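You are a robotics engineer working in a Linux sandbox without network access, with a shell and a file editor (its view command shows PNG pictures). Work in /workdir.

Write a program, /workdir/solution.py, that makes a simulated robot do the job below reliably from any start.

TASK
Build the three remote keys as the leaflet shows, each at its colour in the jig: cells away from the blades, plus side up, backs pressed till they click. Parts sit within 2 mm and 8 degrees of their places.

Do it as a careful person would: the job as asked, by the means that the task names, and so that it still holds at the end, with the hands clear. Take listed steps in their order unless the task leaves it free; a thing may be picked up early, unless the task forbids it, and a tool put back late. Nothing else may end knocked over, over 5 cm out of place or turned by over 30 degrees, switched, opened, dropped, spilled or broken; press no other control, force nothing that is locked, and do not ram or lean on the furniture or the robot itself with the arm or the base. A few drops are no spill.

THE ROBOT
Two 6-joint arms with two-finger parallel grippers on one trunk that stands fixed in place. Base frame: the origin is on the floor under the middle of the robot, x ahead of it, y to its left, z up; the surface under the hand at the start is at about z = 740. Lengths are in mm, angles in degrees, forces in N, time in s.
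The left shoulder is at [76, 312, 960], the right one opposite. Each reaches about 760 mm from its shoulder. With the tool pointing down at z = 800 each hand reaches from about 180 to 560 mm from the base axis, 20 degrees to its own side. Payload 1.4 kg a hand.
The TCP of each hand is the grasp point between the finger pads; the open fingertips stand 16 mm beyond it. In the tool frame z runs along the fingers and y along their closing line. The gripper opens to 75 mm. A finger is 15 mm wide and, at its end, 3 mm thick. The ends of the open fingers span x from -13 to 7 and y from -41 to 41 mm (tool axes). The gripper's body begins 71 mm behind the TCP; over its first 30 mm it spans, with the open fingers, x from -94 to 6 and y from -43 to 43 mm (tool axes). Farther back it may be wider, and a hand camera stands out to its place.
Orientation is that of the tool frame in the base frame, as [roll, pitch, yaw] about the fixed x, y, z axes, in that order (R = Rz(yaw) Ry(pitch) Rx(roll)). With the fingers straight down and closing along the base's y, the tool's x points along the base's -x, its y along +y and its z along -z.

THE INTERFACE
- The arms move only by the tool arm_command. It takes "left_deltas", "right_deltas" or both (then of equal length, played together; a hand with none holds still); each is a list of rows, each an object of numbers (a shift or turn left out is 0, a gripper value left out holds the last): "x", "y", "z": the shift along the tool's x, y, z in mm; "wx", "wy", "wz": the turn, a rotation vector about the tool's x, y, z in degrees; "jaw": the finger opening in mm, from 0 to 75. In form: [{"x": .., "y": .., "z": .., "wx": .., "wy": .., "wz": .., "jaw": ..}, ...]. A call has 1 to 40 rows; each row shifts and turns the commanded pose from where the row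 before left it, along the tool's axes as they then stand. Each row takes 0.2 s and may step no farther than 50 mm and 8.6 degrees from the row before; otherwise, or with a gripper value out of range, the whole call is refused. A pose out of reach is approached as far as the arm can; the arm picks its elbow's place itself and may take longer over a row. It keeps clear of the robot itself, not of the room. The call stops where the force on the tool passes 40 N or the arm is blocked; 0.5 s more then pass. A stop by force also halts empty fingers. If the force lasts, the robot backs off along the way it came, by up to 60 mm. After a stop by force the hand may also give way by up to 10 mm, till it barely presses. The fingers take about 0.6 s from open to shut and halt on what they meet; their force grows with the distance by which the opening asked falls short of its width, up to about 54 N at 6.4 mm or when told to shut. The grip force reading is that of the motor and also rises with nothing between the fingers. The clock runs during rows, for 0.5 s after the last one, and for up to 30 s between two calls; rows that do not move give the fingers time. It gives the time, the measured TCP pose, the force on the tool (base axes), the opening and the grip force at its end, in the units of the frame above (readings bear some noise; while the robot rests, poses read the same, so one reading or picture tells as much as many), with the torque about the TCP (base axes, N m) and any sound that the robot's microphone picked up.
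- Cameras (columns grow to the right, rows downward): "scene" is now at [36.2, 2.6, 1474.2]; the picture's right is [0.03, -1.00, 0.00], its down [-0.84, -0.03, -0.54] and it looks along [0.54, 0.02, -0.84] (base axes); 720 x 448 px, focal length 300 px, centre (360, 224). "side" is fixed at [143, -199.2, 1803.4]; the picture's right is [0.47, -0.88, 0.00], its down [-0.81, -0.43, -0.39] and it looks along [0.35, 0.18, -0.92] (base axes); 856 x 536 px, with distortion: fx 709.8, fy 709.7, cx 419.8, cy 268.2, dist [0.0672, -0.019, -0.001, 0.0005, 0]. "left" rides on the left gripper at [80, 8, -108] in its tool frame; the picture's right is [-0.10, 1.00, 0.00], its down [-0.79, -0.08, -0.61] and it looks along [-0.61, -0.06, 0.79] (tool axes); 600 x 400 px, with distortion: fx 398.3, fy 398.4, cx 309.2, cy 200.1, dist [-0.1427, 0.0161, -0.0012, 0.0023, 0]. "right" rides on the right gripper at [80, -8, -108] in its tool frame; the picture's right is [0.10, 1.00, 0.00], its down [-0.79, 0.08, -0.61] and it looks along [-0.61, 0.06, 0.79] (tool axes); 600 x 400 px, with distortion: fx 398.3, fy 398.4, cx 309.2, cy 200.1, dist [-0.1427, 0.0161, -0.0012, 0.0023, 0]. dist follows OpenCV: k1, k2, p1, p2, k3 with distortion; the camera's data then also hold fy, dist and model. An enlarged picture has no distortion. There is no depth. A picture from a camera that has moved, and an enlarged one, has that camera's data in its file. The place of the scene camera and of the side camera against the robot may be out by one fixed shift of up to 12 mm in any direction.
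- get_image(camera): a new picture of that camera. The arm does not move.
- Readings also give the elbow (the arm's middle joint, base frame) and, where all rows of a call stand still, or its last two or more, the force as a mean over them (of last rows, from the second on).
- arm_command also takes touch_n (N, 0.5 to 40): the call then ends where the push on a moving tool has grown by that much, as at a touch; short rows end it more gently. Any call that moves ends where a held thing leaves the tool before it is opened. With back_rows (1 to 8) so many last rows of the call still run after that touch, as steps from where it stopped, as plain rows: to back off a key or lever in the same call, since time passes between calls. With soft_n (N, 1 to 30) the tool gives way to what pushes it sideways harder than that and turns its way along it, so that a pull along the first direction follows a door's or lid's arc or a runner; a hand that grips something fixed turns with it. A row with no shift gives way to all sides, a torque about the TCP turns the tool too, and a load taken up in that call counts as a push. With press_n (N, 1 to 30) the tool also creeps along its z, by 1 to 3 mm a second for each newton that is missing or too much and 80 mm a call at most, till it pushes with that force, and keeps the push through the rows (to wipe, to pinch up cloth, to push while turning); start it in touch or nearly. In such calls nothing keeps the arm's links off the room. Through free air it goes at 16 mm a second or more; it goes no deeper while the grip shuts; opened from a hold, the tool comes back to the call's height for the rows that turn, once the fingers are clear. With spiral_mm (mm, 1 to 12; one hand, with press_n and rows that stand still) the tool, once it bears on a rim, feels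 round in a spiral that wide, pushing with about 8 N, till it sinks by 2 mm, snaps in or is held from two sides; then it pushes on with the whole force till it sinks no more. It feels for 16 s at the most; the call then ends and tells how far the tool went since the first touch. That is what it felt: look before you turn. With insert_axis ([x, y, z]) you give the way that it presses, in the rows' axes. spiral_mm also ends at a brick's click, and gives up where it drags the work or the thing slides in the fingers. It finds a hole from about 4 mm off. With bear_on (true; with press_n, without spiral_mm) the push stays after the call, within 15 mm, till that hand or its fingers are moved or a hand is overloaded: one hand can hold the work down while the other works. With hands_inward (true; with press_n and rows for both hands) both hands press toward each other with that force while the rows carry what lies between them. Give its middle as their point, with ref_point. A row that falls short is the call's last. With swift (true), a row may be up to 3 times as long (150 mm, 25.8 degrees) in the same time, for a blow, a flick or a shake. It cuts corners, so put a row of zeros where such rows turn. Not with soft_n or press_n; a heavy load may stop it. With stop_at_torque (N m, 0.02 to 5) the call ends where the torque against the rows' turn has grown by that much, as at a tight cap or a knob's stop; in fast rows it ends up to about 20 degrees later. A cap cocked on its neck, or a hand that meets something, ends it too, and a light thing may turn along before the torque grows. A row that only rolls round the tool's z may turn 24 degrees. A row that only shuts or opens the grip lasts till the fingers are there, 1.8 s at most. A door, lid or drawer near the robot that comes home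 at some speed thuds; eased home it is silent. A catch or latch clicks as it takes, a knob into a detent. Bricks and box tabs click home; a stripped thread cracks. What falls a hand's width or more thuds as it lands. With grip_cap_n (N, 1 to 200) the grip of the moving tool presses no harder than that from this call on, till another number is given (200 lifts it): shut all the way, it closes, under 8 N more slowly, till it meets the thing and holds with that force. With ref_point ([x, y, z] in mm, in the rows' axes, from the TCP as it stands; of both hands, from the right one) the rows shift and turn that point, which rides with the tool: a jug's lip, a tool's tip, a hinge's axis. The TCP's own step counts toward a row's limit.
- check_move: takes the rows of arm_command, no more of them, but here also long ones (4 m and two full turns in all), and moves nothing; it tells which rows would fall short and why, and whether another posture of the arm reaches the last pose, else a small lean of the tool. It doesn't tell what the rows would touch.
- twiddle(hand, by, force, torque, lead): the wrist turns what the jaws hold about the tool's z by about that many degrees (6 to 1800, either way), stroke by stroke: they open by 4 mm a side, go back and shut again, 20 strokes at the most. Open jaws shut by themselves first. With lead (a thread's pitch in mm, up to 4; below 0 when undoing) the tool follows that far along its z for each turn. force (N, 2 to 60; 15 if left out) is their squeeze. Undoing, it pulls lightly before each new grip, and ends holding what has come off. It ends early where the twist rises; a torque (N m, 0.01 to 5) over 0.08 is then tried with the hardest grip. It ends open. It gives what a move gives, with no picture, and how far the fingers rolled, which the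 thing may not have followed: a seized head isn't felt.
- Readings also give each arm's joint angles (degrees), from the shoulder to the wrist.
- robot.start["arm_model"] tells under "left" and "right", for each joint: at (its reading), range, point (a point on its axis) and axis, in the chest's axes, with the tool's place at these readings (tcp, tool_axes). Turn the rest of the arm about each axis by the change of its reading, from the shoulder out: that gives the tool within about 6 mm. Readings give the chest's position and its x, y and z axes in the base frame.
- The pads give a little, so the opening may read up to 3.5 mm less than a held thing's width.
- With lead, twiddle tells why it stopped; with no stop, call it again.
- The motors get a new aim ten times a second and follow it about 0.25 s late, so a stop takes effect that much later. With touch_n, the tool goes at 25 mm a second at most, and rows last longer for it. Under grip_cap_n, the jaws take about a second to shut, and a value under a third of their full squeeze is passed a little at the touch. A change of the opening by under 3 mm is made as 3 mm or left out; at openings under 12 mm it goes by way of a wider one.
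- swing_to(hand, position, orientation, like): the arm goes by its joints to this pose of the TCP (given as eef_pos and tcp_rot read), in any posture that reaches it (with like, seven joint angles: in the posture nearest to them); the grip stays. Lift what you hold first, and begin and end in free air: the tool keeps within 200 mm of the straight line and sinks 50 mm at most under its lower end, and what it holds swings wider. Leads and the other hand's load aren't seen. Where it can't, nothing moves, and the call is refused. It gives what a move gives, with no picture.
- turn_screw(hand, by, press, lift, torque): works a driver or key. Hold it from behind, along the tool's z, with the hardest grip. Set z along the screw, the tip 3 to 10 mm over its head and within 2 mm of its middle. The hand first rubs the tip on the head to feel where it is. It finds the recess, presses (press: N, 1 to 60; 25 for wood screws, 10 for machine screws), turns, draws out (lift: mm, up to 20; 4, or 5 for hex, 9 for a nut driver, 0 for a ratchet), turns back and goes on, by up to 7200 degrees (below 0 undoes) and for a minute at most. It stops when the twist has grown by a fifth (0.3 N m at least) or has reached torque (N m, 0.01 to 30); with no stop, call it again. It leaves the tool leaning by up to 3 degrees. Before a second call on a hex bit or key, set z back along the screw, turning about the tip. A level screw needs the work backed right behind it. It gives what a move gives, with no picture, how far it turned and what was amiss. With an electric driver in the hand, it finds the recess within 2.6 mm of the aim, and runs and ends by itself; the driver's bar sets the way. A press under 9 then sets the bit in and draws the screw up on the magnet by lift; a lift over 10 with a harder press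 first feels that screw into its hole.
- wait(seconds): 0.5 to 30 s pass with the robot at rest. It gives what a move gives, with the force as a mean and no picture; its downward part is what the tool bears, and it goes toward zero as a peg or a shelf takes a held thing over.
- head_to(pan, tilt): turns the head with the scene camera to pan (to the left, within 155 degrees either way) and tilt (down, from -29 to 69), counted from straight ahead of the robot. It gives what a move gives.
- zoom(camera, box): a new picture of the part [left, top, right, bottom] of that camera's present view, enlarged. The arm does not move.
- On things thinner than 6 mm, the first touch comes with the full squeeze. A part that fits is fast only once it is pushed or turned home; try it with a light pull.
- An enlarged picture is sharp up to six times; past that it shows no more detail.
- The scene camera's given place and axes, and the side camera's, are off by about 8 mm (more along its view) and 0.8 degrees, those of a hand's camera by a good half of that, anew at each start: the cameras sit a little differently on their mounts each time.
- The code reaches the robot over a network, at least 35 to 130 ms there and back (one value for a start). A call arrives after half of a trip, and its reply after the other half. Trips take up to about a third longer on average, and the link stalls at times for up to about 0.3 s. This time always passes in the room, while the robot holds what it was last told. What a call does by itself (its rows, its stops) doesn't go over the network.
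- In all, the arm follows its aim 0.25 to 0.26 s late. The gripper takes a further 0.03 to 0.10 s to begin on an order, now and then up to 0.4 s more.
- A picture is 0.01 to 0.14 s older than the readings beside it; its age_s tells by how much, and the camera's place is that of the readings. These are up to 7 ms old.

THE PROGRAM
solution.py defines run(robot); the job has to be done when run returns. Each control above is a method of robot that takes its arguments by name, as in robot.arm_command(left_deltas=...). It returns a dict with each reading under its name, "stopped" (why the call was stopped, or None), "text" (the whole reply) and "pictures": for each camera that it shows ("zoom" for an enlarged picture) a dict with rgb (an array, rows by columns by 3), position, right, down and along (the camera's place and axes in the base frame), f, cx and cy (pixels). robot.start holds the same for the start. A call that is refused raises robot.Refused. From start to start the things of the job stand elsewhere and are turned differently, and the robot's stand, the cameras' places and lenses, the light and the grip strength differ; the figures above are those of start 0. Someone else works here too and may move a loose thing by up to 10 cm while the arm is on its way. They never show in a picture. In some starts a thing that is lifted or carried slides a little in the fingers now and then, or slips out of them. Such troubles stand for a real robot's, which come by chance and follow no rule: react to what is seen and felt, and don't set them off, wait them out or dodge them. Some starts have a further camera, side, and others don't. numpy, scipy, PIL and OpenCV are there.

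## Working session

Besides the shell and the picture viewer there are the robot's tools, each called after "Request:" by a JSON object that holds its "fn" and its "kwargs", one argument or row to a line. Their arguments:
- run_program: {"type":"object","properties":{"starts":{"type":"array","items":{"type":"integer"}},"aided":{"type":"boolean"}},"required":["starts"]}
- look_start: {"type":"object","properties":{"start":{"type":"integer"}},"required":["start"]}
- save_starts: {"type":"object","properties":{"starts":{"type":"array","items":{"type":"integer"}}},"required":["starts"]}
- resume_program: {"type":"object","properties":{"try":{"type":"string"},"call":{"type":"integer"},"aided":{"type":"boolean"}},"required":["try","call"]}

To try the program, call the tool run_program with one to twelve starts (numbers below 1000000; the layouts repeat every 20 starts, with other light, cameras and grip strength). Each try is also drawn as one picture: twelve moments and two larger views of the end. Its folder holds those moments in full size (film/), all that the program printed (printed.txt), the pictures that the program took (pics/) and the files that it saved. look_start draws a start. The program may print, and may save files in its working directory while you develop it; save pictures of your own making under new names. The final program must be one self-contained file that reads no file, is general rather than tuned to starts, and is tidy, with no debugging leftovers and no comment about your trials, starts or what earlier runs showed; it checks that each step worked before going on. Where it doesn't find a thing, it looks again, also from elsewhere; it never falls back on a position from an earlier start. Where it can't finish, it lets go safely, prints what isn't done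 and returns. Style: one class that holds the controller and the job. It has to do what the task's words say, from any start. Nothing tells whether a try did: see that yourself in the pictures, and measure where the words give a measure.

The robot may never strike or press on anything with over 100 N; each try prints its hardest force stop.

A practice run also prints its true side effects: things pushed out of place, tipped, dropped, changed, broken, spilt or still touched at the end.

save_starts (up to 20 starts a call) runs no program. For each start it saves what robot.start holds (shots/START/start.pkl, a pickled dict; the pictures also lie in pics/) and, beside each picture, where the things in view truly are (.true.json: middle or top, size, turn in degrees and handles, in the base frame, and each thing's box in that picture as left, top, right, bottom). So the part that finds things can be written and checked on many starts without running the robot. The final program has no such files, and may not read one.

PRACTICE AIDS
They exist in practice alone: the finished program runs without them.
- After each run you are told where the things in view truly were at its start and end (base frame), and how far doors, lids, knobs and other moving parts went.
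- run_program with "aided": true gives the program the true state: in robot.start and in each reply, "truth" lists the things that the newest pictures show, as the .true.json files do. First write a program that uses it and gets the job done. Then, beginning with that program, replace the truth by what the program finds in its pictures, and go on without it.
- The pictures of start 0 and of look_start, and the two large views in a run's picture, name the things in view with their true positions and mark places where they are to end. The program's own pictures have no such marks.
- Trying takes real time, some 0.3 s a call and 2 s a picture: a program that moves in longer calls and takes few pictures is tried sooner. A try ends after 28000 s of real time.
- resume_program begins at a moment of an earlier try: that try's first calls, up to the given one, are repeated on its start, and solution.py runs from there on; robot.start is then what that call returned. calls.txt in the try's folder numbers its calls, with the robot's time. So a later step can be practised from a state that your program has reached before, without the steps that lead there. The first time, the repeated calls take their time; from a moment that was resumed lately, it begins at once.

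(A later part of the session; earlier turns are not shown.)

```bash
cd /workdir && wc -l src/*.py && cat src/h_job.py
```

```text
  103 src/a_geometry.py
  219 src/b_models.py
  275 src/c_vision.py
  358 src/d_see.py
  176 src/e_arm.py
  150 src/f_move.py
   72 src/g_plan.py
  478 src/h_job.py
    3 src/z_run.py
 1834 total
    # ------------------------------------------------------------ handling the parts

    def pick(self, part, seat):
        """Picks the part up. Returns the arm, and the turn by which it can go straight to its seat."""
        if slope(part.pose) > 25:
            self.inspect(part)
        for _ in range(4):
            _, arm, grasp, turn = self.plan(part, seat)
            if arm is None or sum(norm(miss[:3, 3] - top_of(part)) < 35 for miss in self.misses) > 2:
                self.misses = []
                self.inspect(part)
                self.drag(part)
                continue
            self.travel(arm, above(frame(z=5) @ part.pose @ grasp.pose), max(grasp.opening, 45))
            before, form = part.pose, part.shape
            view = self.look(arm, part)
            if part.kind == "cell" and slope(part.pose) < 25:
                part.shape = self.upper_side(arm, view, part)
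            if part.shape is not form:
                part.spread = FREE
                self.look(arm, part)
            elif norm(offset(before, part.pose)) < 12:
                break
        else:
            raise RuntimeError(f"a {part.kind} can't be gripped where it lies")
        self.misses.append(part.pose @ grasp.pose)  # a grasp counts as a miss till the part is lifted
        self.glide(arm, [frame(z=15) @ part.pose @ grasp.pose], 10, grasp.opening)
        self.look(arm, part)
        side = min((grasp.opening - grasp.width) / 4, 1.2)
        self.servo(arm, frame(z=8) @ part.pose @ grasp.pose, [1.5, 1.5, 2, 2, 2, 2])
        self.look(arm, part)
        if norm(offset(before, part.pose)) > 20:
            raise RuntimeError(f"a {part.kind} has moved")
        for slack in (1, 1.3, 1.6):
            if not self.servo(arm, part.pose @ grasp.pose, slack * np.array([side, side, 0.6, 1.2, 2, 2]), calls=12):
                break
            self.look(arm, part)
        tool, arm.width = self.tool(arm), grasp.width
        self.set_jaw(arm, grasp.width - (5.5 if part.kind == "board" else 3.5))
        if not -2.5 < self.reading[arm.hand + "_opening"] - grasp.width < 1.5:
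            part.spread = FREE
            self.set_jaw(arm, grasp.opening + 3)
            raise RuntimeError(f"the fingers have missed a {part.kind}")
        middle = inv(tool) @ part.pose @ [grasp.x, 0, 0, 1]
        arm.part, arm.hold = part, frame(y=-middle[1]) @ inv(tool) @ part.pose
        self.rise(arm)
        self.look(arm)
        self.misses.pop()
        return arm, turn

    def bring(self, arm, colour, place, tolerance, rounds, calls):
        """Moves the held part to that place against its seat, till a new picture finds it there."""
        for i in range(rounds):
            goal = self.seat_of(arm.part.kind, colour) @ place @ inv(arm.hold)
            if not self.servo(arm, goal, (1 + 0.15 * i) * np.array(tolerance), arm.hold[:, 3], calls):
                break
            self.look(arm, colour=colour)

    def tuck_in(self, arm, colour, turn):
        """Dips one corner of the held part into its seat, and draws it against the walls there."""
        m, shallow = MIRROR[arm.hand], arm.part.kind == "back"
        lean = 0.9 if shallow else 1.3
        slant = frame(roll=2 * lean * m, pitch=-lean) @ frame(yaw=turn)
        self.bring(arm, colour, frame(0.9, 0.9 * m, MOUTH + 3.5) @ slant, [0.8, 0.8, 1.5, 1, 0.7, 0.6], 4, 12)
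        self.bring(arm, colour, frame(0.9, 0.9 * m, MOUTH) @ slant, [1.5, 1.5, 1.3, 2, 2, 2], 1, 3)
        seat, point = self.seat_of(arm.part.kind, colour), arm.hold[:, 3]
        corner, place = seat @ frame(-1.8, -1.8 * m, 1.2), inv(seat) @ self.tool(arm) @ point
        for pull in np.arange(0.5, 3, 0.4):
            self.push(arm, seat[:3, :3] @ [-pull, -m * pull, -3], point, corner @ slant @ inv(arm.hold))
            before, place = place, inv(seat) @ self.tool(arm) @ point
            short, still = max(place[0], m * place[1]), norm(place - before) < 0.4
            if (still and pull > 1.5 and short < 0) if shallow else place[2] < 2 and (still or short < -0.5):
                break
        self.log("tucked %.1f" % pull, fm(place[:3]))  #D
        if shallow:
            self.push(arm, seat[:3, :3] @ [-1, -m, -5], point, corner @ frame(yaw=turn) @ inv(arm.hold))

    def press(self, arm, point, limit):
        """Presses a back down, harder and harder till it clicks."""
        for force in range(8, limit + 1, 3):
            if self.clicked:
                break
            self.push(arm, [0, 0, -force], point)
        self.log("pressed", force - 3 * self.clicked, fm(self.reading[arm.hand + "_ft_force"]))  #D

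    def snap_on(self, arm, colour, turn):
        """Sets the held back on its shell and presses it home, anew if there is no click."""
        self.clicked = False
        for limit in (23, 26, 29, 32):
            self.tuck_in(arm, colour, turn)
            self.set_jaw(arm, arm.width - 8)
            self.press(arm, arm.hold[:, 3], limit)
            self.push(arm, [0, 0, -2], arm.hold[:, 3])
            self.look(arm)
            if self.clicked:
                return
            self.glide(arm, [frame(z=25) @ self.tool(arm)], 6)
            self.check_seat(arm, colour)
        raise RuntimeError(f"the {colour} back doesn't click")

    def let_go(self, arm, gap):
        part, arm.part = arm.part, None
        part.pose, part.spread = self.tool(arm) @ arm.hold, FREE
        self.set_jaw(arm, arm.width + gap)
        if self.reading[arm.hand + "_opening"] < arm.width + 0.3:
            self.set_jaw(arm, arm.width + gap + 3)
        self.rise(arm)

    def free_places(self, part):
        """Places on the table in front of the jig where no other part lies."""
        taken = [other.last if other.pose is None else top_of(other) for other in self.parts if other is not part]
        places = [(self.jig.pose @ [-160 if part.kind == "shell" else -135, y - self.jig.pose[1, 3], 0, 1])[:2]
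                  for y in range(-150, 151, 50)]
        rooms = [min([95] + [norm(place - spot[:2]) for spot in taken if spot is not None]) for place in places]
        return [place for place, room in zip(places, rooms) if room == max(rooms)]

    def turn_over(self, arm):
        """Stands the held part on edge and lets it go on the move; a second pass tips a cell that still stands."""
        part, best = arm.part, (np.inf, None)
        radius = (sum(part.shape.size[:2]) - arm.width) / 2
        for place in self.free_places(part):
            for yaw in (-90, -60, 60, 90):
                ends = [frame(*place, TABLE + 4 + 1.1 * radius, yaw=yaw) @ pointing_down(way, 0, 0, 0, 42 + radius / 2)
                        @ frame(z=-TIP[2]) for way in (35 + radius, -50)]
                cost = sum(self.strain(arm, end) + self.crowding(end, 30, part) for end in ends) + 0.1 * abs(place[1])
                best = min(best, (cost, place, ends), key=lambda option: option[0])
        if best[1] is None:
            raise RuntimeError(f"there is no place to turn a {part.kind} over")
        _, place, (start, end) = best
        self.travel(arm, above(start, CARRY_HEIGHT + radius - 10))
        self.look(arm)
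        self.servo(arm, start, [6, 6, 2, 3, 3, 5], calls=6)
        arm.part, part.shape, part.pose, part.last = None, part.faces[0], None, np.r_[place, TABLE + part.shape.size[3]]
        if part.kind == "cell":
            self.glide(arm, [end], 25, arm.width + 12, 2)
            self.travel(arm, above(start), 6)
            self.servo(arm, frame(z=-2) @ start, [3, 3, 2, 3, 3, 5], calls=6)
            self.glide(arm, [frame(z=-2) @ end], 12)
        else:
            self.send(arm, [arm.aim + self.reach(arm, end) - self.joints(arm)], arm.width + 12, 2)
        if not self.search(part, False):
            raise RuntimeError(f"a {part.kind} was lost in turning it over")

    def set_down(self, arm, seat):
        """Lays the held part flat on a free place in front of the jig, to be gripped anew."""
        part, options = arm.part, []
        handy = -60 * MIRROR[arm.hand] if overturned(part) else heading(seat)
        for x, y in self.free_places(part):
            for turn in range(-180, 180, 15):
                wrong = {"cell": 0, "back": 90 - abs(abs(turn) - 90)}.get(part.kind, abs(turn))
                flat = frame(x, y, TABLE, yaw=handy + turn) @ inv(arm.hold)
                for lean in range(-48, 49, 12):
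                    tool = flat @ frame(z=16, pitch=lean) @ frame(z=-16)
                    options.append((0.3 * wrong + 2 * abs(lean) + 0.1 * abs(y - 0.5 * seat[1, 3]), tool))
        best = np.inf, None
        for cost, tool in sorted(options, key=lambda option: option[0]):
            cost += 0.5 * self.strain(arm, tool) if cost < best[0] else 0
            cost += self.crowding(frame(z=5) @ tool, arm.width, part) if cost < best[0] else 0
            best = min(best, (cost, tool), key=lambda option: option[0])
        if best[1] is None:
            raise RuntimeError("there is no place to set a part down")
        goal = best[1] @ arm.hold
        self.travel(arm, above(frame(z=10) @ best[1]))
        for height, tolerance in ((12, [4, 4, 3, 3, 3, 4]), (0, [4, 4, 0.8, 1.5, 1.5, 4])):
            self.look(arm)
            tool = goal @ inv(arm.hold)
            self.servo(arm, frame(z=TABLE + height - lowest(arm, tool)) @ tool, tolerance, arm.hold[:, 3], 6)
        self.let_go(arm, 8)
        part.pose = frame(*part.pose[:2, 3], TABLE, yaw=heading(part.pose))
        self.inspect(part)

    def seat_of(self, kind, colour):
        """The pose that a part has in the finished key."""
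        built = self.built[colour]
        if kind == "shell":
            return self.nests[colour]
        if kind == "cell":
            return built["board"].pose @ frame(HOLDER_X, 0, BOARD_TOP)
        return built["shell"].pose @ frame(z=SHELL_FLOOR if kind == "board" else SHELL_RIM - BACK_LIP)

    def fetch(self, part, colour):
        """Gets the part into a hand that can take it to its seat, and takes it above that.

        Fingers that reach below a back's edge would catch the shell, so such a back is gripped anew.
        """
        for tries in range(5):
            seat = self.seat_of(part.kind, colour)
            arm, turn = self.pick(part, seat)
            overhang = BACK_LIP - fingertips(inv(arm.hold), arm.width)[:, 2].min()
            if turn is None or (part.kind == "back" and overhang > 0.4 + 0.4 * tries):
                self.set_down(arm, seat)
            elif overturned(part):
                self.turn_over(arm)
            else:
                self.travel(arm, above(frame(z=10) @ seat @ frame(yaw=turn) @ inv(arm.hold), CARRY_HEIGHT + 5))
                return arm, turn
        raise RuntimeError(f"no grasp takes a {part.kind} to its place")

    def check_seat(self, arm, colour):
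        """Makes sure that what the held part goes into is still there."""
        view = self.look(arm, colour=colour)
        base = self.built[colour].get("board" if arm.part.kind == "cell" else "shell")
        if base and is_gone(view, base, view.others):
            self.lose(base)
            raise RuntimeError(f"the {base.kind} of the {colour} key has left its place")

    def insert(self, arm, colour, turn):
        """Puts the held part into its seat and lets it go."""
        part = arm.part
        self.check_seat(arm, colour)
        self.glide(arm, [self.seat_of(part.kind, colour) @ frame(z=MOUTH + 10, yaw=turn) @ inv(arm.hold)], 10)
        self.look(arm, colour=colour)
        if part.kind == "cell":
            self.bring(arm, colour, frame(z=MOUTH + 2.9, yaw=turn), [0.35, 0.35, 1.3, 4, 4, 10], 5, 10)
        elif part.kind == "back":
            self.snap_on(arm, colour, turn)
        else:
            self.tuck_in(arm, colour, turn)
            self.push(arm, [0, 0, -0.5], arm.hold[:, 3])
        self.let_go(arm, RELEASE_GAPS[part.kind])

    def misfit(self, part, colour):
        """Shift and turn of a part against its seat."""
        step = inv(self.seat_of(part.kind, colour)) @ part.pose
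        period = {"cell": 0.001, "back": 180}.get(part.kind, 360)
        return np.r_[step[:3, 3], (heading(step) + period / 2) % period - period / 2]

    def at_seat(self, part, colour):
        return not overturned(part) and np.all(abs(self.misfit(part, colour)) < 6)

    def view_from(self, arm, place, turn=0.0):
        """Takes the open hand to where its camera looks down on a place, turned aside by that angle."""
        for backs in ((10, 45), (90,)):
            poses = [above(pointing_down(*place[:2], JIG_TOP, bearing(arm.hand, place), tilt) @ frame(yaw=-turn)
                           @ frame(back), CARRY_HEIGHT + 5 + 0.6 * tilt * abs(np.sin(np.radians(turn))))
                     for tilt in range(0, 50, 8) for back in backs]
            pose = min(poses, key=lambda pose: self.strain(arm, pose))
            if self.strain(arm, pose) < np.inf:
                self.travel(arm, pose, 75)
                return

    def inspect(self, part):
        """Looks at a loose part from near by; at a steep one from the side that its face is turned to."""
        arm = self.nearest_arm(top_of(part))
        x, y, _, _ = frame(yaw=-bearing(arm.hand, top_of(part))) @ part.pose[:, 2]
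        self.view_from(arm, top_of(part), np.clip(np.degrees(np.arctan2(-y, 0.3 - x)), -75, 75))
        self.look(arm, part)

    def seated(self, arm, part, colour, lean):
        """Looks for a part at its seat, and tells whether it lies in it, leaning no more than that."""
        self.view_from(arm, self.seat_of(part.kind, colour)[:3, 3])
        part.spread = FREE
        view = self.look(arm, colour=colour)
        seat, others = self.seat_of(part.kind, colour), [other for other in view.others if other is not part]
        flat, free = SimpleNamespace(**vars(part)), SimpleNamespace(**vars(part))
        draws = self.rng.normal(size=(4000, 6))
        share = match(view, flat, others, seat @ twist(draws[:300] * SEATED), SEATED, 2, 2)
        free_share = match(view, free, others, seat @ frame(z=1.5) @ twist(draws * ASKEW), ASKEW, 2, 4)
        self.log("SEATED?", part.kind, fm([*self.misfit(free, colour), slope(free.pose)]), "flat", fm(self.misfit(flat, colour)[[0, 1, 3]]), "%.2f %.2f" % (share, free_share))  #D
        margin = 0.1 if part.kind == "board" else 0.35
        level = share > free_share - (margin if slope(free.pose) < lean else 0.02)
        sits = level and share > GOOD_MATCH and np.all(abs(self.misfit(flat, colour)) < [LEEWAY[part.kind]] * 3 + [3])
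        if sits or free_share > GOOD_MATCH:
            part.pose, part.spread = (flat.pose, FLAT) if sits else (free.pose, SEEN)
        else:
            view = self.look(arm, part)
        if part.kind == "cell" and slope(part.pose) < 25:
            part.shape = self.upper_side(arm, view, part)
        if part.kind == "shell" and blade_vote(view, part, others) < -12:
            part.pose = part.pose @ frame(yaw=180)
        return sits and self.at_seat(part, colour)

    def touch_pose(self, arm, spot):
        """The easiest pose in which the shut fingers rest on a spot. Rolled aside, they reach farther."""
        m, way = MIRROR[arm.hand], bearing(arm.hand, spot)
        plain, rolled = frame(-5.2, 0, -TIP[2]), frame(yaw=80 * m) @ frame(-5.2, 2.7 * m, -TIP[2])
        for grip, tilts in ((plain, np.linspace(8, 42, 9)), (rolled, (36, 39, 42)), (rolled, (45, 48))):
            pose = min((pointing_down(*spot[:3], way, tilt) @ grip for tilt in tilts),
                       key=lambda pose: self.strain(arm, pose))
            if self.strain(arm, pose) < np.inf:
                break
        return pose

    def touch(self, arm, spot):
        """Sets the shut fingers lightly on a spot, and returns their point of touch."""
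        tool = self.touch_pose(arm, spot)
        point = inv(tool) @ spot
        self.travel(arm, above(frame(z=10) @ tool), 0)
        self.glide(arm, [frame(z=14) @ tool], 10)
        self.look(arm)
        self.servo(arm, frame(z=3) @ tool, [1.2, 1.2, 1.2, 3, 3, 5], point, 12)
        self.push(arm, [0, 0, -1], point, tool)
        self.push(arm, [0, 0, -4], point)
        return point

    def rub(self, arm, point, way):
        """Draws the touching fingers that way, pulling harder while they stick."""
        along, start, pull = way / norm(way), self.tool(arm), 1.0
        gone = 0
        while gone < norm(way) and pull < 5:
            goal = frame(*along * (gone + np.clip((norm(way) - gone) / 3, 1, 6))) @ start
            self.push(arm, pull * along - [0, 0, 4], point, goal)
            before, gone = gone, ((self.tool(arm) - start) @ point)[:3] @ along
            pull += 0.4 * (gone < before + 1)

    def drag(self, part):
        """Slides a part that can't be gripped where it lies toward a place where it can."""
        pose, rim, options = part.pose, rim_of(part, 2.5), []
        others = [thing for thing in self.things() if thing is not part]
        overlap = max(max(depth_inside(other, apply(pose, rim)).max() for other in others), 0)
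        for angle in range(0, 360, 45):
            for distance in (12, 25, 38, 50):
                way = (frame(yaw=angle) @ frame(distance))[:3, 3]
                part.pose = frame(*way) @ pose
                if any(depth_inside(other, apply(part.pose, rim)).max() > overlap + 0.5 for other in others):
                    break
                options.append((min(self.plan(part, None)[0], 500 + abs(part.pose[0, 3] - 380)) + 0.3 * distance, way))
        part.pose = pose
        way = min(options, key=lambda option: option[0], default=(0, np.array([-10, 0, 0])))[1]
        ahead = np.clip(way @ pose[:3, :2], [-20, -6], [20, 6]) * (part.kind == "back")
        spot = pose @ frame(*ahead) @ [*part.shape.touch, 1]
        arm = self.nearest_arm(spot)
        try:
            point = self.touch(arm, spot)
        finally:
            self.lose(part)
            self.phantoms.append((part.kind, part.last))
        self.rub(arm, point, way)
        self.push(arm, [0, 0, 0])
        part.last = part.last + way
        if not self.search(part, False):
            raise RuntimeError(f"a {part.kind} was lost in dragging")

    def nudge(self, arm, part, colour, astray, force):
        """Rubs a part that has stuck on the rim of its seat toward that seat, and presses it down."""
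        gap = (self.seat_of(part.kind, colour) - part.pose)[:2, 3]
        way = np.r_[gap + 10 * part.pose[:2, 2], 0] + 1e-6
        point = self.touch(arm, part.pose @ [*part.shape.touch, 1])
        if astray:
            self.rub(arm, point, way / norm(way) * (norm(gap) + (1 if part.kind == "cell" else 4)))
        self.push(arm, [0, 0, -force], point)
        if colour in self.closed:
            self.press(arm, point, 26)
        self.log("rubbed", fm((inv(self.seat_of(part.kind, colour)) @ self.tool(arm) @ point)[:3]))  #D
        self.push(arm, [0, 0, 0])

    def nearest_arm(self, place):
        return self.arms["left" if place[1] > 0 else "right"]

    def prepare(self):
        self.note(self.robot.head_to(pan=0, tilt=57))
        self.survey()
        for arm in self.arms.values():
            self.calibrate(arm)

    def loose_parts(self):
        placed = [id(part) for key in self.built.values() for part in key.values()]
        return [part for part in self.parts if id(part) not in placed]

    def choose(self, kind, colour):
        """The loose part for this seat that is there already, or easiest to take there."""
        fitting = [part for part in self.loose_parts()
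                   if part.kind == kind and (kind in ("board", "cell") or part.tint == colour)]
        for part in fitting:
            if part.pose is None:
                self.search(part, all(other.pose is None for other in fitting))
        known, seat = [part for part in fitting if part.pose is not None], self.seat_of(kind, colour)
        if not known:
            self.phantoms = []
            raise RuntimeError(f"a {kind} is nowhere to be seen")
        return min(known, key=lambda part: 0 if self.at_seat(part, colour) else self.plan(part, seat)[0])

    def search(self, part, everywhere):
        """Looks for a part with the hands' cameras, where it is likely and then all over, till it is seen twice."""
        last, tray = part.last, self.fixtures[1 if part.kind in ("shell", "cell") else 2]
        likely = (tray.pose @ [60, 0, 0, 1] if last is None else last)[:2]
        views = [((fixture.pose @ [x, 0, 0, 1])[:2], 0) for x in (60, -60, 160) for fixture in self.fixtures]
        views += [((self.jig.pose @ [0, 130 * side, 0, 1])[:2], -60 * side) for side in (1, -1)]
        views.sort(key=lambda view: norm(view[0] - likely))
        for place, turn in [(likely, turn) for turn in (0, 50, -50)] + views * everywhere:
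            arm = self.nearest_arm(place)
            self.view_from(arm, place, turn + self.rng.uniform(-15, 15))
            view = self.look(arm)
            if self.find(view, part, view.others) and self.attempt(self.inspect, part):
                return True
            part.pose, part.last = None, last
        return False

    def clear_way(self, part, colour):
        """Moves other loose parts off the part's seat, and from where the fingers go beside it."""
        points = np.vstack([part.shape.edges[:, :3], np.array(outline(50, 56, 0, 3, "white"))[:, :3]])
        points = np.vstack([apply(self.seat_of(part.kind, colour) @ frame(z=z), points) for z in (0, 3, 6)])
        for other in self.loose_parts():
            if other is not part and other.pose is not None and depth_inside(other, points).max() > -2.5:
                arm, _ = self.pick(other, None)
                self.set_down(arm, self.jig.pose @ frame(y=-400 * MIRROR[arm.hand]))

    def settle(self, arm, part, colour):
        """Works on a part at its seat till it is seen to lie in it. A cell is pressed in any case."""
        small = part.kind == "cell"
        for nudges in range(5):
            lean = 4.5 + 0.7 * nudges if small else 90 if colour in self.closed else 1.5
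            sits = self.seated(arm, part, colour, lean)
            if sits and (nudges or not small):
                self.built[colour][part.kind] = part
                return True
            if nudges == 4 or not self.at_seat(part, colour):
                return False
            self.nudge(arm, part, colour, not sits, 11 + 4 * nudges if small else 6)

    def fit_part(self, kind, colour):
        """Puts a part of this kind into the key. Once the back has clicked, the key counts as one shell."""
        part = self.choose(kind, colour)
        if kind != "back" and self.at_seat(part, colour) and self.settle(self.nearest_arm(top_of(part)), part, colour):
            return
        self.clear_way(part, colour)
        arm, turn = self.fetch(part, colour)
        self.insert(arm, colour, turn)
        if kind == "back":
            if not self.clicked:
                raise RuntimeError(f"the {colour} back has come off again")
            key, self.built[colour] = self.built[colour], {}
            self.parts = [other for other in self.parts if id(other) not in map(id, (key["board"], key["cell"], part))]
            self.closed.add(colour)
            part = key["shell"]
            part.shape = key_shape(colour)
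            part.faces = part.shape, part.faces[1]
        if not self.settle(arm, part, colour):
            raise RuntimeError(f"the {part.kind} of the {colour} key doesn't go home")

    def recover(self):
        """Gets the hands empty after a step went wrong, and looks where everything is."""
        for arm in self.arms.values():
            if arm.part and not self.holds(arm):
                self.lose(arm.part)
                arm.part.last[2] = JIG_TOP + SHELL_RIM
                arm.part = None
            if arm.part:
                self.set_down(arm, self.jig.pose)
        self.survey()

    def withdraw(self, arm):
        """Lays down what the hand still holds, right where it is, and takes the hand clear."""
        if arm.part:
            drop = lowest(arm, self.tool(arm)) - self.ground(*arm.part.pose[:2, 3]) - 3
            self.attempt(self.glide, arm, [frame(z=-drop) @ self.tool(arm)], 3)
            self.let_go(arm, 8)
        self.park(arm)

    def open_steps(self):
        return [(kind, colour) for kind in ORDER for colour in COLOURS
                if kind not in self.built[colour] and (kind == "shell" or colour not in self.closed)]

    def attempt(self, action, *arguments):
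        """Runs an action, and tells whether it went through."""
        try:
            action(*arguments)
        except (RuntimeError, ValueError, self.robot.Refused) as trouble:
            print(f"{action.__name__}: {trouble}")
            return False
        return True

    def build(self):
        failures, given_up = dict.fromkeys(self.open_steps(), 0), set()
        ready = any(self.attempt(self.prepare) for _ in range(3))
        while ready and (steps := [step for step in self.open_steps() if step[1] not in given_up]):
            if not self.attempt(self.fit_part, *steps[0]):
                failures[steps[0]] += 1
                if failures[steps[0]] == PATIENCE:
                    given_up.add(steps[0][1])
                ready = any(self.attempt(self.recover) for _ in range(PATIENCE))
            elif steps[0][0] not in dict(self.open_steps()):
                self.attempt(self.survey)
        for arm in self.arms.values():
            self.attempt(self.withdraw, arm)
        for kind, colour in self.open_steps():
            print(f"not done: the {kind} of the {colour} key")
```

```bash
cd /workdir && cat src/d_see.py && cat dev/ed.py
```

```text
# ---------------------------------------------------------------- the controller and the job

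FIXED = np.zeros(6)
FLAT = np.array([2, 2, 0.05, 0.05, 0.05, 3])
FREE = np.array([4, 4, 4, 10, 10, 8])
LEANING = np.array([0.7, 0.7, 0.3, 2, 2, 0.01])
SEEN = np.array([2, 2, 0.8, 2, 2, 3])
SEATED = np.array([0.8, 0.8, 0, 0, 0, 1.2])
ASKEW = np.array([2.5, 2.5, 1.2, 6, 6, 3])
HELD = np.array([1, 1, 1, 3, 3, 3])
GOOD_MATCH = 0.6
TIP, CAMERA = np.array([0, 0, 16, 1]), np.array([80, 0, -108, 1])  # in the tool's frame
BIAS_SIZES = np.r_[0.7, 1, 1, 2, 2, 2,  # zero points of the joints
                   12, 12, 3, 0.3, 0.3, 1,  # the head camera's idea of the room
                   3, 3, 3, 2, 2, 2,  # the wrist
                   1, 1, 1, 0.4, 0.4, 0.4,  # play, which changes as the arm moves
                   1, 1, 1]  # sag of the three pitching joints
JOINT_STIFFNESS = np.array([80, 80, 80, 10, 10, 10])  # N m / rad
JOINT_LAG = np.array([[-0.28, -1.4, -0.3, -0.65, -0.48, -0.38],  # by how much a joint stops short, either way
                      [0.3, 0.75, 0.5, 0.34, 0.5, 0.33]])
JOINT_STEP = np.array([0.06, 0.5, 0.3, 0.25, 0.4, 0.3])  # the least that a joint slips
JOINT_PLAY = np.array([0.11, 0.03, 0.01, 0.03, 0.06, 0.03])  # half of the backlash
JOINT_FLEX = np.array([0.04, 0.05, 0.03, 0.03, 0.05, 0.01])  # share of the motor's lead by which a link yields
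CARRY_HEIGHT = 795.0
PATIENCE = 8  # how often a step may fail
ORDER = ("shell", "board", "cell", "back")
TURNING_TILT = -29  # of the hand, as it takes a part to turn it over
MOUTH = 3.0  # height over its seat at which a part meets the rim
LEEWAY = {"shell": 1.8, "board": 1.4, "cell": 2.0}  # how far off its seat's middle a part may be seen
RELEASE_GAPS = {"shell": 12, "board": 2, "cell": 3, "back": 12}
GRIPS = {  # x, top, depth and width of what is gripped, the turns of the hand, and whether the part can be fitted so
    "shell": [(3, SHELL_RIM, 5.0, 38, (0, 180), True), (46, 5.2, 3.5, 8.2, (0, 180), False)],
    "board": [(HOLDER_X, HOLDER_RIM, 2.9, 24.8, (*range(54, 127, 9), *range(234, 307, 9)), True),
              (HOLDER_X, HOLDER_RIM, 2.9, 24.8, (*range(-40, 41, 20), *range(140, 221, 20)), False)],
    "overturned board": [(0, 4.8, 3.6, 30.6, (0, 180), True), (0, 4.8, 2.2, 60.6, (90, 270), False)],
    "cell": [(0, CELL_TOP, 3.0, 20, range(0, 360, 10), True)],
    "back": [(0, BACK_TOP - 1, 4.5, 38, (0, 180), True), (0, BACK_TOP - 1, 4.5, 68, (90, 270), True)]}


def above(tool, height=CARRY_HEIGHT):
    """The pose drawn up and back till the fingertips are at that height."""
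    way = [0, 0, 0.4] - tool[:3, 2]
    return frame(*way * max(height - (tool @ TIP)[2], 0) / way[2]) @ tool


def fingertips(tool, opening):
    """The corners of the fingers' ends."""
    return apply(tool, np.array([(x, y * opening / 2, TIP[2]) for x in (-5.2, 5.2) for y in (-1, 1)]))


def new_part(kind, tint, *faces):
    """A part, with the shapes that it shows when it lies the right way up and upside down."""
    return SimpleNamespace(kind=kind, tint=tint, faces=faces, shape=faces[0], pose=None, spread=FREE, last=None)


def overturned(part):
    return part.shape is part.faces[1]


def top_of(part):
    return (part.pose @ [0, 0, part.shape.size[3], 1])[:3]


def rim_of(part, z=0.0):
    return np.array(outline(*part.shape.size[:3], z, "white"))[:, :3]


def lowest(arm, tool):
    """Height of the lowest point of the fingers and of the part that they hold."""
    return np.vstack([apply(tool @ arm.hold, rim_of(arm.part)), fingertips(tool, arm.width)])[:, 2].min()


class KeyBuilder:
    def __init__(self, robot):
        self.robot, self.reading = robot, robot.start
        self.rng = np.random.default_rng(0)
        self.head = self.jig = None
        self.fixtures, self.nests, self.phantoms, self.misses, self.clicked = [], {}, [], [], False
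        self.built, self.closed = {colour: {} for colour in COLOURS}, set()
        self.gains = dict.fromkeys(("scene", *MIRROR), 1.0)
        self.parts = ([new_part("shell", c, shell_shape(c), shell_underside(c)) for c in COLOURS]
                      + [new_part("board", "green", board_shape(), board_underside()) for _ in COLOURS]
                      + [new_part("back", c, back_shape(c), back_underside(c)) for c in COLOURS]
                      + [new_part("cell", "white", PLUS_UP, MINUS_UP) for _ in COLOURS])
        self.arms = {hand: self.new_arm(hand) for hand in MIRROR}

    # ------------------------------------------------------------ finding things

    def things(self):
        return self.fixtures + [part for part in self.parts if part.pose is not None]

    def head_view(self):
        """The whole work top, put together from eight enlarged pictures of the head camera."""
        whole = self.robot.get_image(camera="scene")["pictures"]["scene"]
        height, width = whole["rgb"].shape[:2]
        w, h = np.array([width, height]) * whole["f"] / 1800
        rows = []
        for j in (-1, 0):
            rows.append([])
            for i in (-2, -1, 0, 1):
                left, top = whole["cx"] + i * w, whole["cy"] + j * h
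                box = [float(side) for side in (left, top, left + w, top + h)]
                tile = self.robot.zoom(camera="scene", box=box)["pictures"]["zoom"]
                k = 1800 / tile["f"]
                warp = np.array([[k, 0, -i * width - k * tile["cx"]], [0, k, -j * height - k * tile["cy"]]])
                rows[-1].append(cv2.warpAffine(np.float32(tile["rgb"]), warp, (width, height),
                                               borderMode=cv2.BORDER_REPLICATE))
        picture = {"rgb": np.vstack([np.hstack(row) for row in rows]), "f": 1800, "cx": 2 * width, "cy": height}
        return make_view(picture, camera_pose(tile) if self.head is None else self.head, self.gains["scene"])

    def find_fixture(self, view, form, centre, spans):
        """Searches for a fixture round a pose, within one span of x, y and yaw after the other."""
        best, found = 0.5, None
        for x, y, yaw in spans:
            if best < 0.75:
                fixture, span = SimpleNamespace(shape=form, pose=None, spread=FIXED), np.array([x, y, 0, 0, 0, yaw])
                poses = centre @ twist(self.rng.uniform(-span, span, (180 * x, 6)))
                poses = poses[best_guesses(view, form.edges[:100], inv(view.camera) @ poses, 12, 8)]
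                poses = np.resize(poses, (4000, 4, 4)) @ twist(self.rng.normal(size=(4000, 6)) * [5, 5, 0, 0, 0, 2])
                share = match(view, fixture, [], poses, np.array([10, 10, 12, 1, 1, 4]), 5, 4)
                if share > best:
                    best, found = share, fixture
        return found

    def find_fixtures(self, view):
        """Finds the jig and the trays, reads the nests' colours, and trues the head camera up on them."""
        jig = self.find_fixture(view, jig_shape([None] * 3), frame(520, 0, JIG_TOP), [(160, 260, 16)] * 3)
        if jig is None:
            return False
        self.fixtures = [jig] + [self.find_fixture(view, tray_shape(posts), jig.pose @ frame(25, y, TRAY_TOP - JIG_TOP),
                                                   [(15, 15, 2), (60, 60, 8), (160, 120, 16)])
                                 for posts, y in ((LEFT_POSTS, 245), (RIGHT_POSTS, -245))]
        if None in self.fixtures:
            return False
        corners = np.array([[x, y, 0] for x in (-80, 80) for y in (-80, 80)])
        ground = np.vstack([apply(f.pose, corners + [0, 0, TABLE - z])
                            for f, z in zip(self.fixtures, (JIG_TOP, TRAY_TOP, TRAY_TOP))])
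        centre = ground.mean(0)
        rise = np.degrees(np.linalg.lstsq((ground - centre)[:, :2], (ground - centre)[:, 2], rcond=None)[0])
        level = frame(*centre[:2], TABLE, roll=-rise[1], pitch=rise[0]) @ frame(*-centre)
        view.camera = level @ view.camera
        for fixture, z in zip(self.fixtures, (JIG_TOP, TRAY_TOP, TRAY_TOP)):
            fixture.pose = frame(*(level @ fixture.pose)[:2, 3], z, yaw=heading(fixture.pose))
        self.jig = jig
        self.balance("scene", view, [])
        rows = (NEST_PITCH, 0, -NEST_PITCH)
        dots = apply(inv(view.camera) @ self.jig.pose, np.array([[DOT_X, y, 0] for y in rows]))
        blueness = sample(view, project(view, dots)[None])[0] @ [-1, 0, 1]
        colours = [COLOURS[rank] for rank in np.argsort(np.argsort(blueness))]
        self.jig.shape = jig_shape(colours)
        refine(view, self.fixtures, [FLAT * [1, 1, 0, 0, 0, 1]] * 3, self.fixtures,
               camera_spread=np.diag([5, 5, 5, 0.5, 0.5, 0.1]))
        self.head = view.camera
        self.nests = {colour: self.jig.pose @ frame(y=y) for colour, y in zip(colours, rows)}
        return True

    def balance(self, camera, view, others):
        """Sets a camera's gains so that the jig looks a middle grey."""
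        spots = [(x, y, 0) for x in range(-40, 70, 15) for y in range(-100, 101, 20)]
        grey = np.median(colours_at(view, self.jig.pose, spots, others), 0)
        gains = np.clip(130, 0.8 * grey.mean(), 1.4 * grey.mean()) / grey
        view.image, view.gradients = view.image * gains, {}
        self.gains[camera] = self.gains[camera] * gains

    def ground(self, x, y):
        """Height of the table, or of the fixture on it, at a place."""
        for z in (POST_TOP, JIG_TOP, TRAY_TOP):
            if any(depth_inside(fixture, np.array([[x, y, z - 1]]))[0] > 0 for fixture in self.fixtures):
                return z
        return TABLE

    def lay_flat(self, view, part, others, share):
        """Takes the part as lying flat on the table or a fixture if the picture agrees with that."""
        eye, top, yaw = view.camera[:3, 3], top_of(part), heading(part.pose)
        best, part.spread = share - 0.08, FREE
        for level in (POST_TOP, JIG_TOP, TRAY_TOP, TABLE):
            z = level - (6 if (part.kind, level) == ("back", POST_TOP) and not overturned(part) else 0)
            x, y, _ = eye + (top - eye) * (z + part.shape.size[3] - eye[2]) / (top[2] - eye[2])
            spot = np.array([[x, y, level + 2.5]])
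            if self.ground(x, y) == level and all(depth_inside(other, spot)[0] < 0 for other in others):
                for form in (PLUS_UP, MINUS_UP) if part.kind == "cell" else (part.shape,):
                    flat = SimpleNamespace(shape=form, pose=frame(x, y, z, yaw=yaw))
                    refine(view, [flat], [FLAT], others, reaches=(3, 2, 2))
                    flat_share = agreement(view, flat, others)[0]
                    if flat_share > best + 0.1 * (part.spread is FLAT):
                        best, part.shape, part.pose, part.spread = flat_share, form, flat.pose, FLAT
                if part.spread is FLAT:
                    return best
        return share

    def guesses(self, view, part, centre, shift, n):
        """Poses in which the part might lie, with its top near the centre."""
        lean = self.rng.uniform(0, 1, n) ** 2 * (80 if part.kind == "cell" else 25)
        way = self.rng.uniform(0, 2 * np.pi, n)
        tops = centre + self.rng.normal(size=(n, 3)) * [shift, shift, 0]
        turns = np.outer(self.rng.uniform(-180, 180, n), np.eye(6)[5])
        poses = twist(np.c_[tops, lean * np.cos(way), lean * np.sin(way), 0 * way]) @ twist(turns)
        return poses[openness(view, poses) > 0.25] @ frame(z=-part.shape.size[3])

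    def rivals(self, part):
        """The known parts of the same colour."""
        return [other for other in self.parts
                if other is not part and other.pose is not None and other.tint == part.tint]

    def on_jig(self, points):
        return np.all(abs(apply(inv(self.jig.pose), points) - [7, 0, 0]) < [68, 115, 50], -1)

    def lying_matches(self, view, part, others, near):
        """Fits the part where it was last, where its colour stands out, and in the nests."""
        small = part.kind == "cell"
        size, count = (20, 36) if small else (50, 12 if part.tint == "white" else 6)
        spots = [] if part.last is None else [part.last]
        spots += [spot for spot in blobs(view, part.tint, size, count, lambda points: ~self.on_jig(points), POST_TOP)
                  if not overlaps(view, spot, self.rivals(part))]
        spots += list(blobs(view, part.tint, size, count, self.on_jig, JIG_TOP + part.shape.size[3] + 5))
        spots += [(nest @ [HOLDER_X * small, 0, SHELL_RIM, 1])[:3] for nest in self.nests.values()]
        faces = [part.shape] if small or part.last is None else part.faces
        for spot, face in product(filter(near, spots), faces):
            trial = SimpleNamespace(**{**vars(part), "shape": face})
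            level = int(np.clip(view.focal[0] / norm(spot - view.camera[:3, 3]) * (1 if small else 2), 2, 5))
            poses = self.guesses(view, part, spot, 2.5 if small else 4, 1500 if small else 5000)
            share = match(view, trial, others, poses, FREE, level, 3, lambda thing: -slope(thing.pose) / 500)
            if part.kind in ("shell", "board") and share > 0.3:
                share = match(view, trial, others, trial.pose @ [frame(), frame(yaw=180)], FREE, 2, 2,
                              lambda thing: part.kind == "shell" and blade_vote(view, thing, others) / 200)
            if share > 0.5 - 0.15 * small:
                share = self.lay_flat(view, trial, others, share)
                if small and trial.spread is FREE:
                    share -= 0.15 + min(slope(trial.pose), 90 if part.last is None else 25) / 200
                if part.tint != "white" or stands_out(view, trial, others):
                    yield share, trial

    def leaning_matches(self, view, cell, others, near):
        """Fits a cell that leans on a post, on its tray's edge, or on a side of the jig, against which it is dim."""
        tray, ring = self.fixtures[1].pose, [frame(yaw=yaw) @ frame(5.85) for yaw in range(0, 360, 6)]
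        walls = [(tray @ frame(CELL_POST_X, y) @ ring, POST_TOP - TRAY_TOP, 0.9, False) for y in POST_ROWS]
        for top, halves, weight, dim in ((self.jig.pose @ frame(7), (70.5, 117.5), 0.8, True),
                                         (tray, (94.5, 94.5), 0.75, False)):
            for k, (out, half) in enumerate((halves, halves[::-1]) * 2):
                side = top @ frame(z=TABLE - top[2, 3], yaw=90 * k)
                walls.append(([side @ frame(out, y) for y in np.arange(-half, half)], top[2, 3] - TABLE, weight, dim))
        for feet, height, weight, dim in walls:
            leans = [frame(height / np.tan(lean), pitch=np.degrees(lean)) @ frame(-10)
                     for lean in np.arange(np.arcsin(height / 20), 1.15, 0.05)]
            poses = np.reshape([foot @ leans for foot in feet if near(foot[:3, 3])], (-1, 4, 4))
            poses = poses[openness(view, poses) > (0.45 if dim else 0.15)]
            if len(poses):
                trial = SimpleNamespace(shape=dim_shape(cell) if dim else cell.shape)
                share = weight * match(view, trial, others, poses, LEANING, 2, 4)
                yield share, SimpleNamespace(**{**vars(cell), "pose": trial.pose, "spread": LEANING})

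    def suspicion(self, part):
        """By how much less a match counts: far from the work, or where an earlier one came to nothing."""
        top = top_of(part)
        gap = min(z - self.ground(x, y) for x, y, z in apply(part.pose, rim_of(part)[::4]))
        x, y, _, _ = inv(self.jig.pose) @ [*top, 1]
        far = 250 if part.kind == "back" else 200
        if abs(y) > 540 or x > far + 90 or gap > 25 or top[2] < self.ground(*top[:2]) - 7:
            return 1
        remote = x > far or abs(y) > 470 or (part.last is not None and norm(top - part.last) > 130)
        return 0.1 * (remote + sum(kind == part.kind and norm(top - spot) < 5 for kind, spot in self.phantoms))

    def is_mistaken(self, view, trial, rivals, others):
        """Whether a match is mostly hidden, has the wrong looks, or is really that of a known part."""
        top = top_of(trial)
        level = top[2] + (3 if trial.kind == "cell" else -3)
        higher = [rival for rival in rivals if rival.kind != trial.kind and top_of(rival)[2] > level]
        return (overlaps(view, top, higher)
                or any(rival.kind == trial.kind and norm((top_of(rival) - top)[:2]) < 12 for rival in rivals)
                or agreement(view, trial, others)[1] < 0.25 * len(trial.shape.edges)
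                or not has_colour(view, trial, others) or (trial.kind == "back" and is_lookalike(view, trial, others)))

    def find(self, view, part, others, reach=np.inf):
        """Searches the view for the part, within reach of where it was, and puts it at the best good match."""
        def near(spot):
            return part.last is None or norm(spot - part.last) < reach

        best, others = 0, [other for other in others if other is not part]
        leaning = self.leaning_matches(view, part, others, near) if part.kind == "cell" else ()
        for share, trial in chain(self.lying_matches(view, part, others, near), leaning):
            share -= self.suspicion(trial)
            if (share > max(best, 0.45 if trial.spread is LEANING else GOOD_MATCH)
                    and not self.is_mistaken(view, trial, self.rivals(part), others)):
                best, part.shape, part.pose, part.spread = share, trial.shape, trial.pose, trial.spread
                if best > (0.9 if part.kind == "cell" else 0.85):
                    break
        return best

    def track(self, view, part, close=False):
        """Fits the part where it was last seen, or searches round there. Tells whether it was found.

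        Close to the fingers their shadow spoils the picture, and the earlier pose counts for more.
        A steep part that is seen edge-on keeps its pose.
        """
        others = [other for other in view.others if other is not part]
        ways = [(dim_shape(part), part.spread / 12, 0.4), (part.shape, part.spread, 0.4),
                (dim_shape(part), part.spread, 0.55)]
        for form, spread, least in ways[not close:2 + (part.kind == "cell")]:
            trial = SimpleNamespace(**{**vars(part), "shape": form})
            refine(view, [trial], [spread], others)
            share = agreement(view, trial, others)[0]
            stayed = norm(offset(part.pose, trial.pose)) < 1.5
            if share > (least if stayed else 0.65) and (spread is not part.spread or has_colour(view, trial, others)):
                part.pose = trial.pose
                if part.spread is FREE:
                    self.lay_flat(view, part, others, share)
                if part.kind == "shell" and blade_vote(view, part, others) < -12:
                    part.pose = part.pose @ frame(yaw=180)
                break
        else:
            if slope(part.pose) < 25 or openness(view, part.pose) > 0.3:
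                self.lose(part)
                self.find(view, part, others, 30)
        part.spread = FLAT if part.spread is FLAT else SEEN
        return part.pose is not None

    def lose(self, part):
        """Forgets where a part is; a key that had it must be built anew from there."""
        part.last, part.pose = top_of(part), None
        for key in self.built.values():
            if key.get(part.kind) is part:
                for kind in ORDER[ORDER.index(part.kind):]:
                    key.pop(kind, None)

    def follow(self, view, key):
        """Keeps up with the parts of a key, which shift within their play."""
        shift = np.eye(4)
        for part in key.values():
            others = [other for other in view.others if other is not part]
            old, part.pose = part.pose, shift @ part.pose
            best = max(agreement(view, part, others)[0], 0.55)
            for start in (part.pose, old):
                trial = SimpleNamespace(shape=part.shape, pose=start)
                refine(view, [trial], [SEATED], others)
                share, count = agreement(view, trial, others)
                if count > 30 and share > best:
                    best, part.pose = share, trial.pose
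            shift = part.pose @ inv(old)

    def covered(self, view, part):
        backs = [other for other in self.parts if other.kind == "back" and other.pose is not None]
        return part.kind != "back" and overlaps(view, top_of(part), backs)

    def survey(self):
        """Checks on all parts with the head camera, both arms being out of its way."""
        for arm in self.arms.values():
            self.park(arm)
        view = self.head_view()
        if self.jig is None and not self.find_fixtures(view):
            raise RuntimeError("the jig and the trays are not in sight")
        for parts in (self.loose_parts(), [part for key in self.built.values() for part in key.values()]):
            for part in sorted(parts, key=lambda part: -ORDER.index(part.kind)):
                if part.pose is not None and not self.covered(view, part) and is_gone(view, part, self.things()):
                    self.lose(part)
            for part in parts:
                if part.pose is None:
                    self.find(view, part, self.things())

import glob
def rep(a,b,n=1):
    hits=[f for f in sorted(glob.glob('/workdir/src/*.py')) if a in open(f).read()]
    assert sum(open(f).read().count(a) for f in hits)==n,(a[:60],hits)
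    for f in hits:
        s=open(f).read();open(f,'w').write(s.replace(a,b))
def put(name,text):
    "replace a function or method"
    import re
    for f in sorted(glob.glob('/workdir/src/*.py')):
        s=open(f).read();m=re.search(r'^( *)def '+name+r'\(',s,re.M)
        if m:
            ind=len(m.group(1));e=re.search(r'\n\n+(?= {0,%d}\S)'%ind,s[m.start():]);end=m.start()+e.start() if e else len(s.rstrip('\n'))
            open(f,'w').write(s[:m.start()]+text.strip('\n')+s[end:] if text.strip() else s[:m.start()].rstrip('\n')+s[end:]);return
    raise KeyError(name)
def add(f,text): 
    f=glob.glob(f'/workdir/src/{f}_*.py')[0];s=open(f).read();open(f,'w').write(s.rstrip('\n')+'\n\n'+text.strip('\n')+'\n\n')
```

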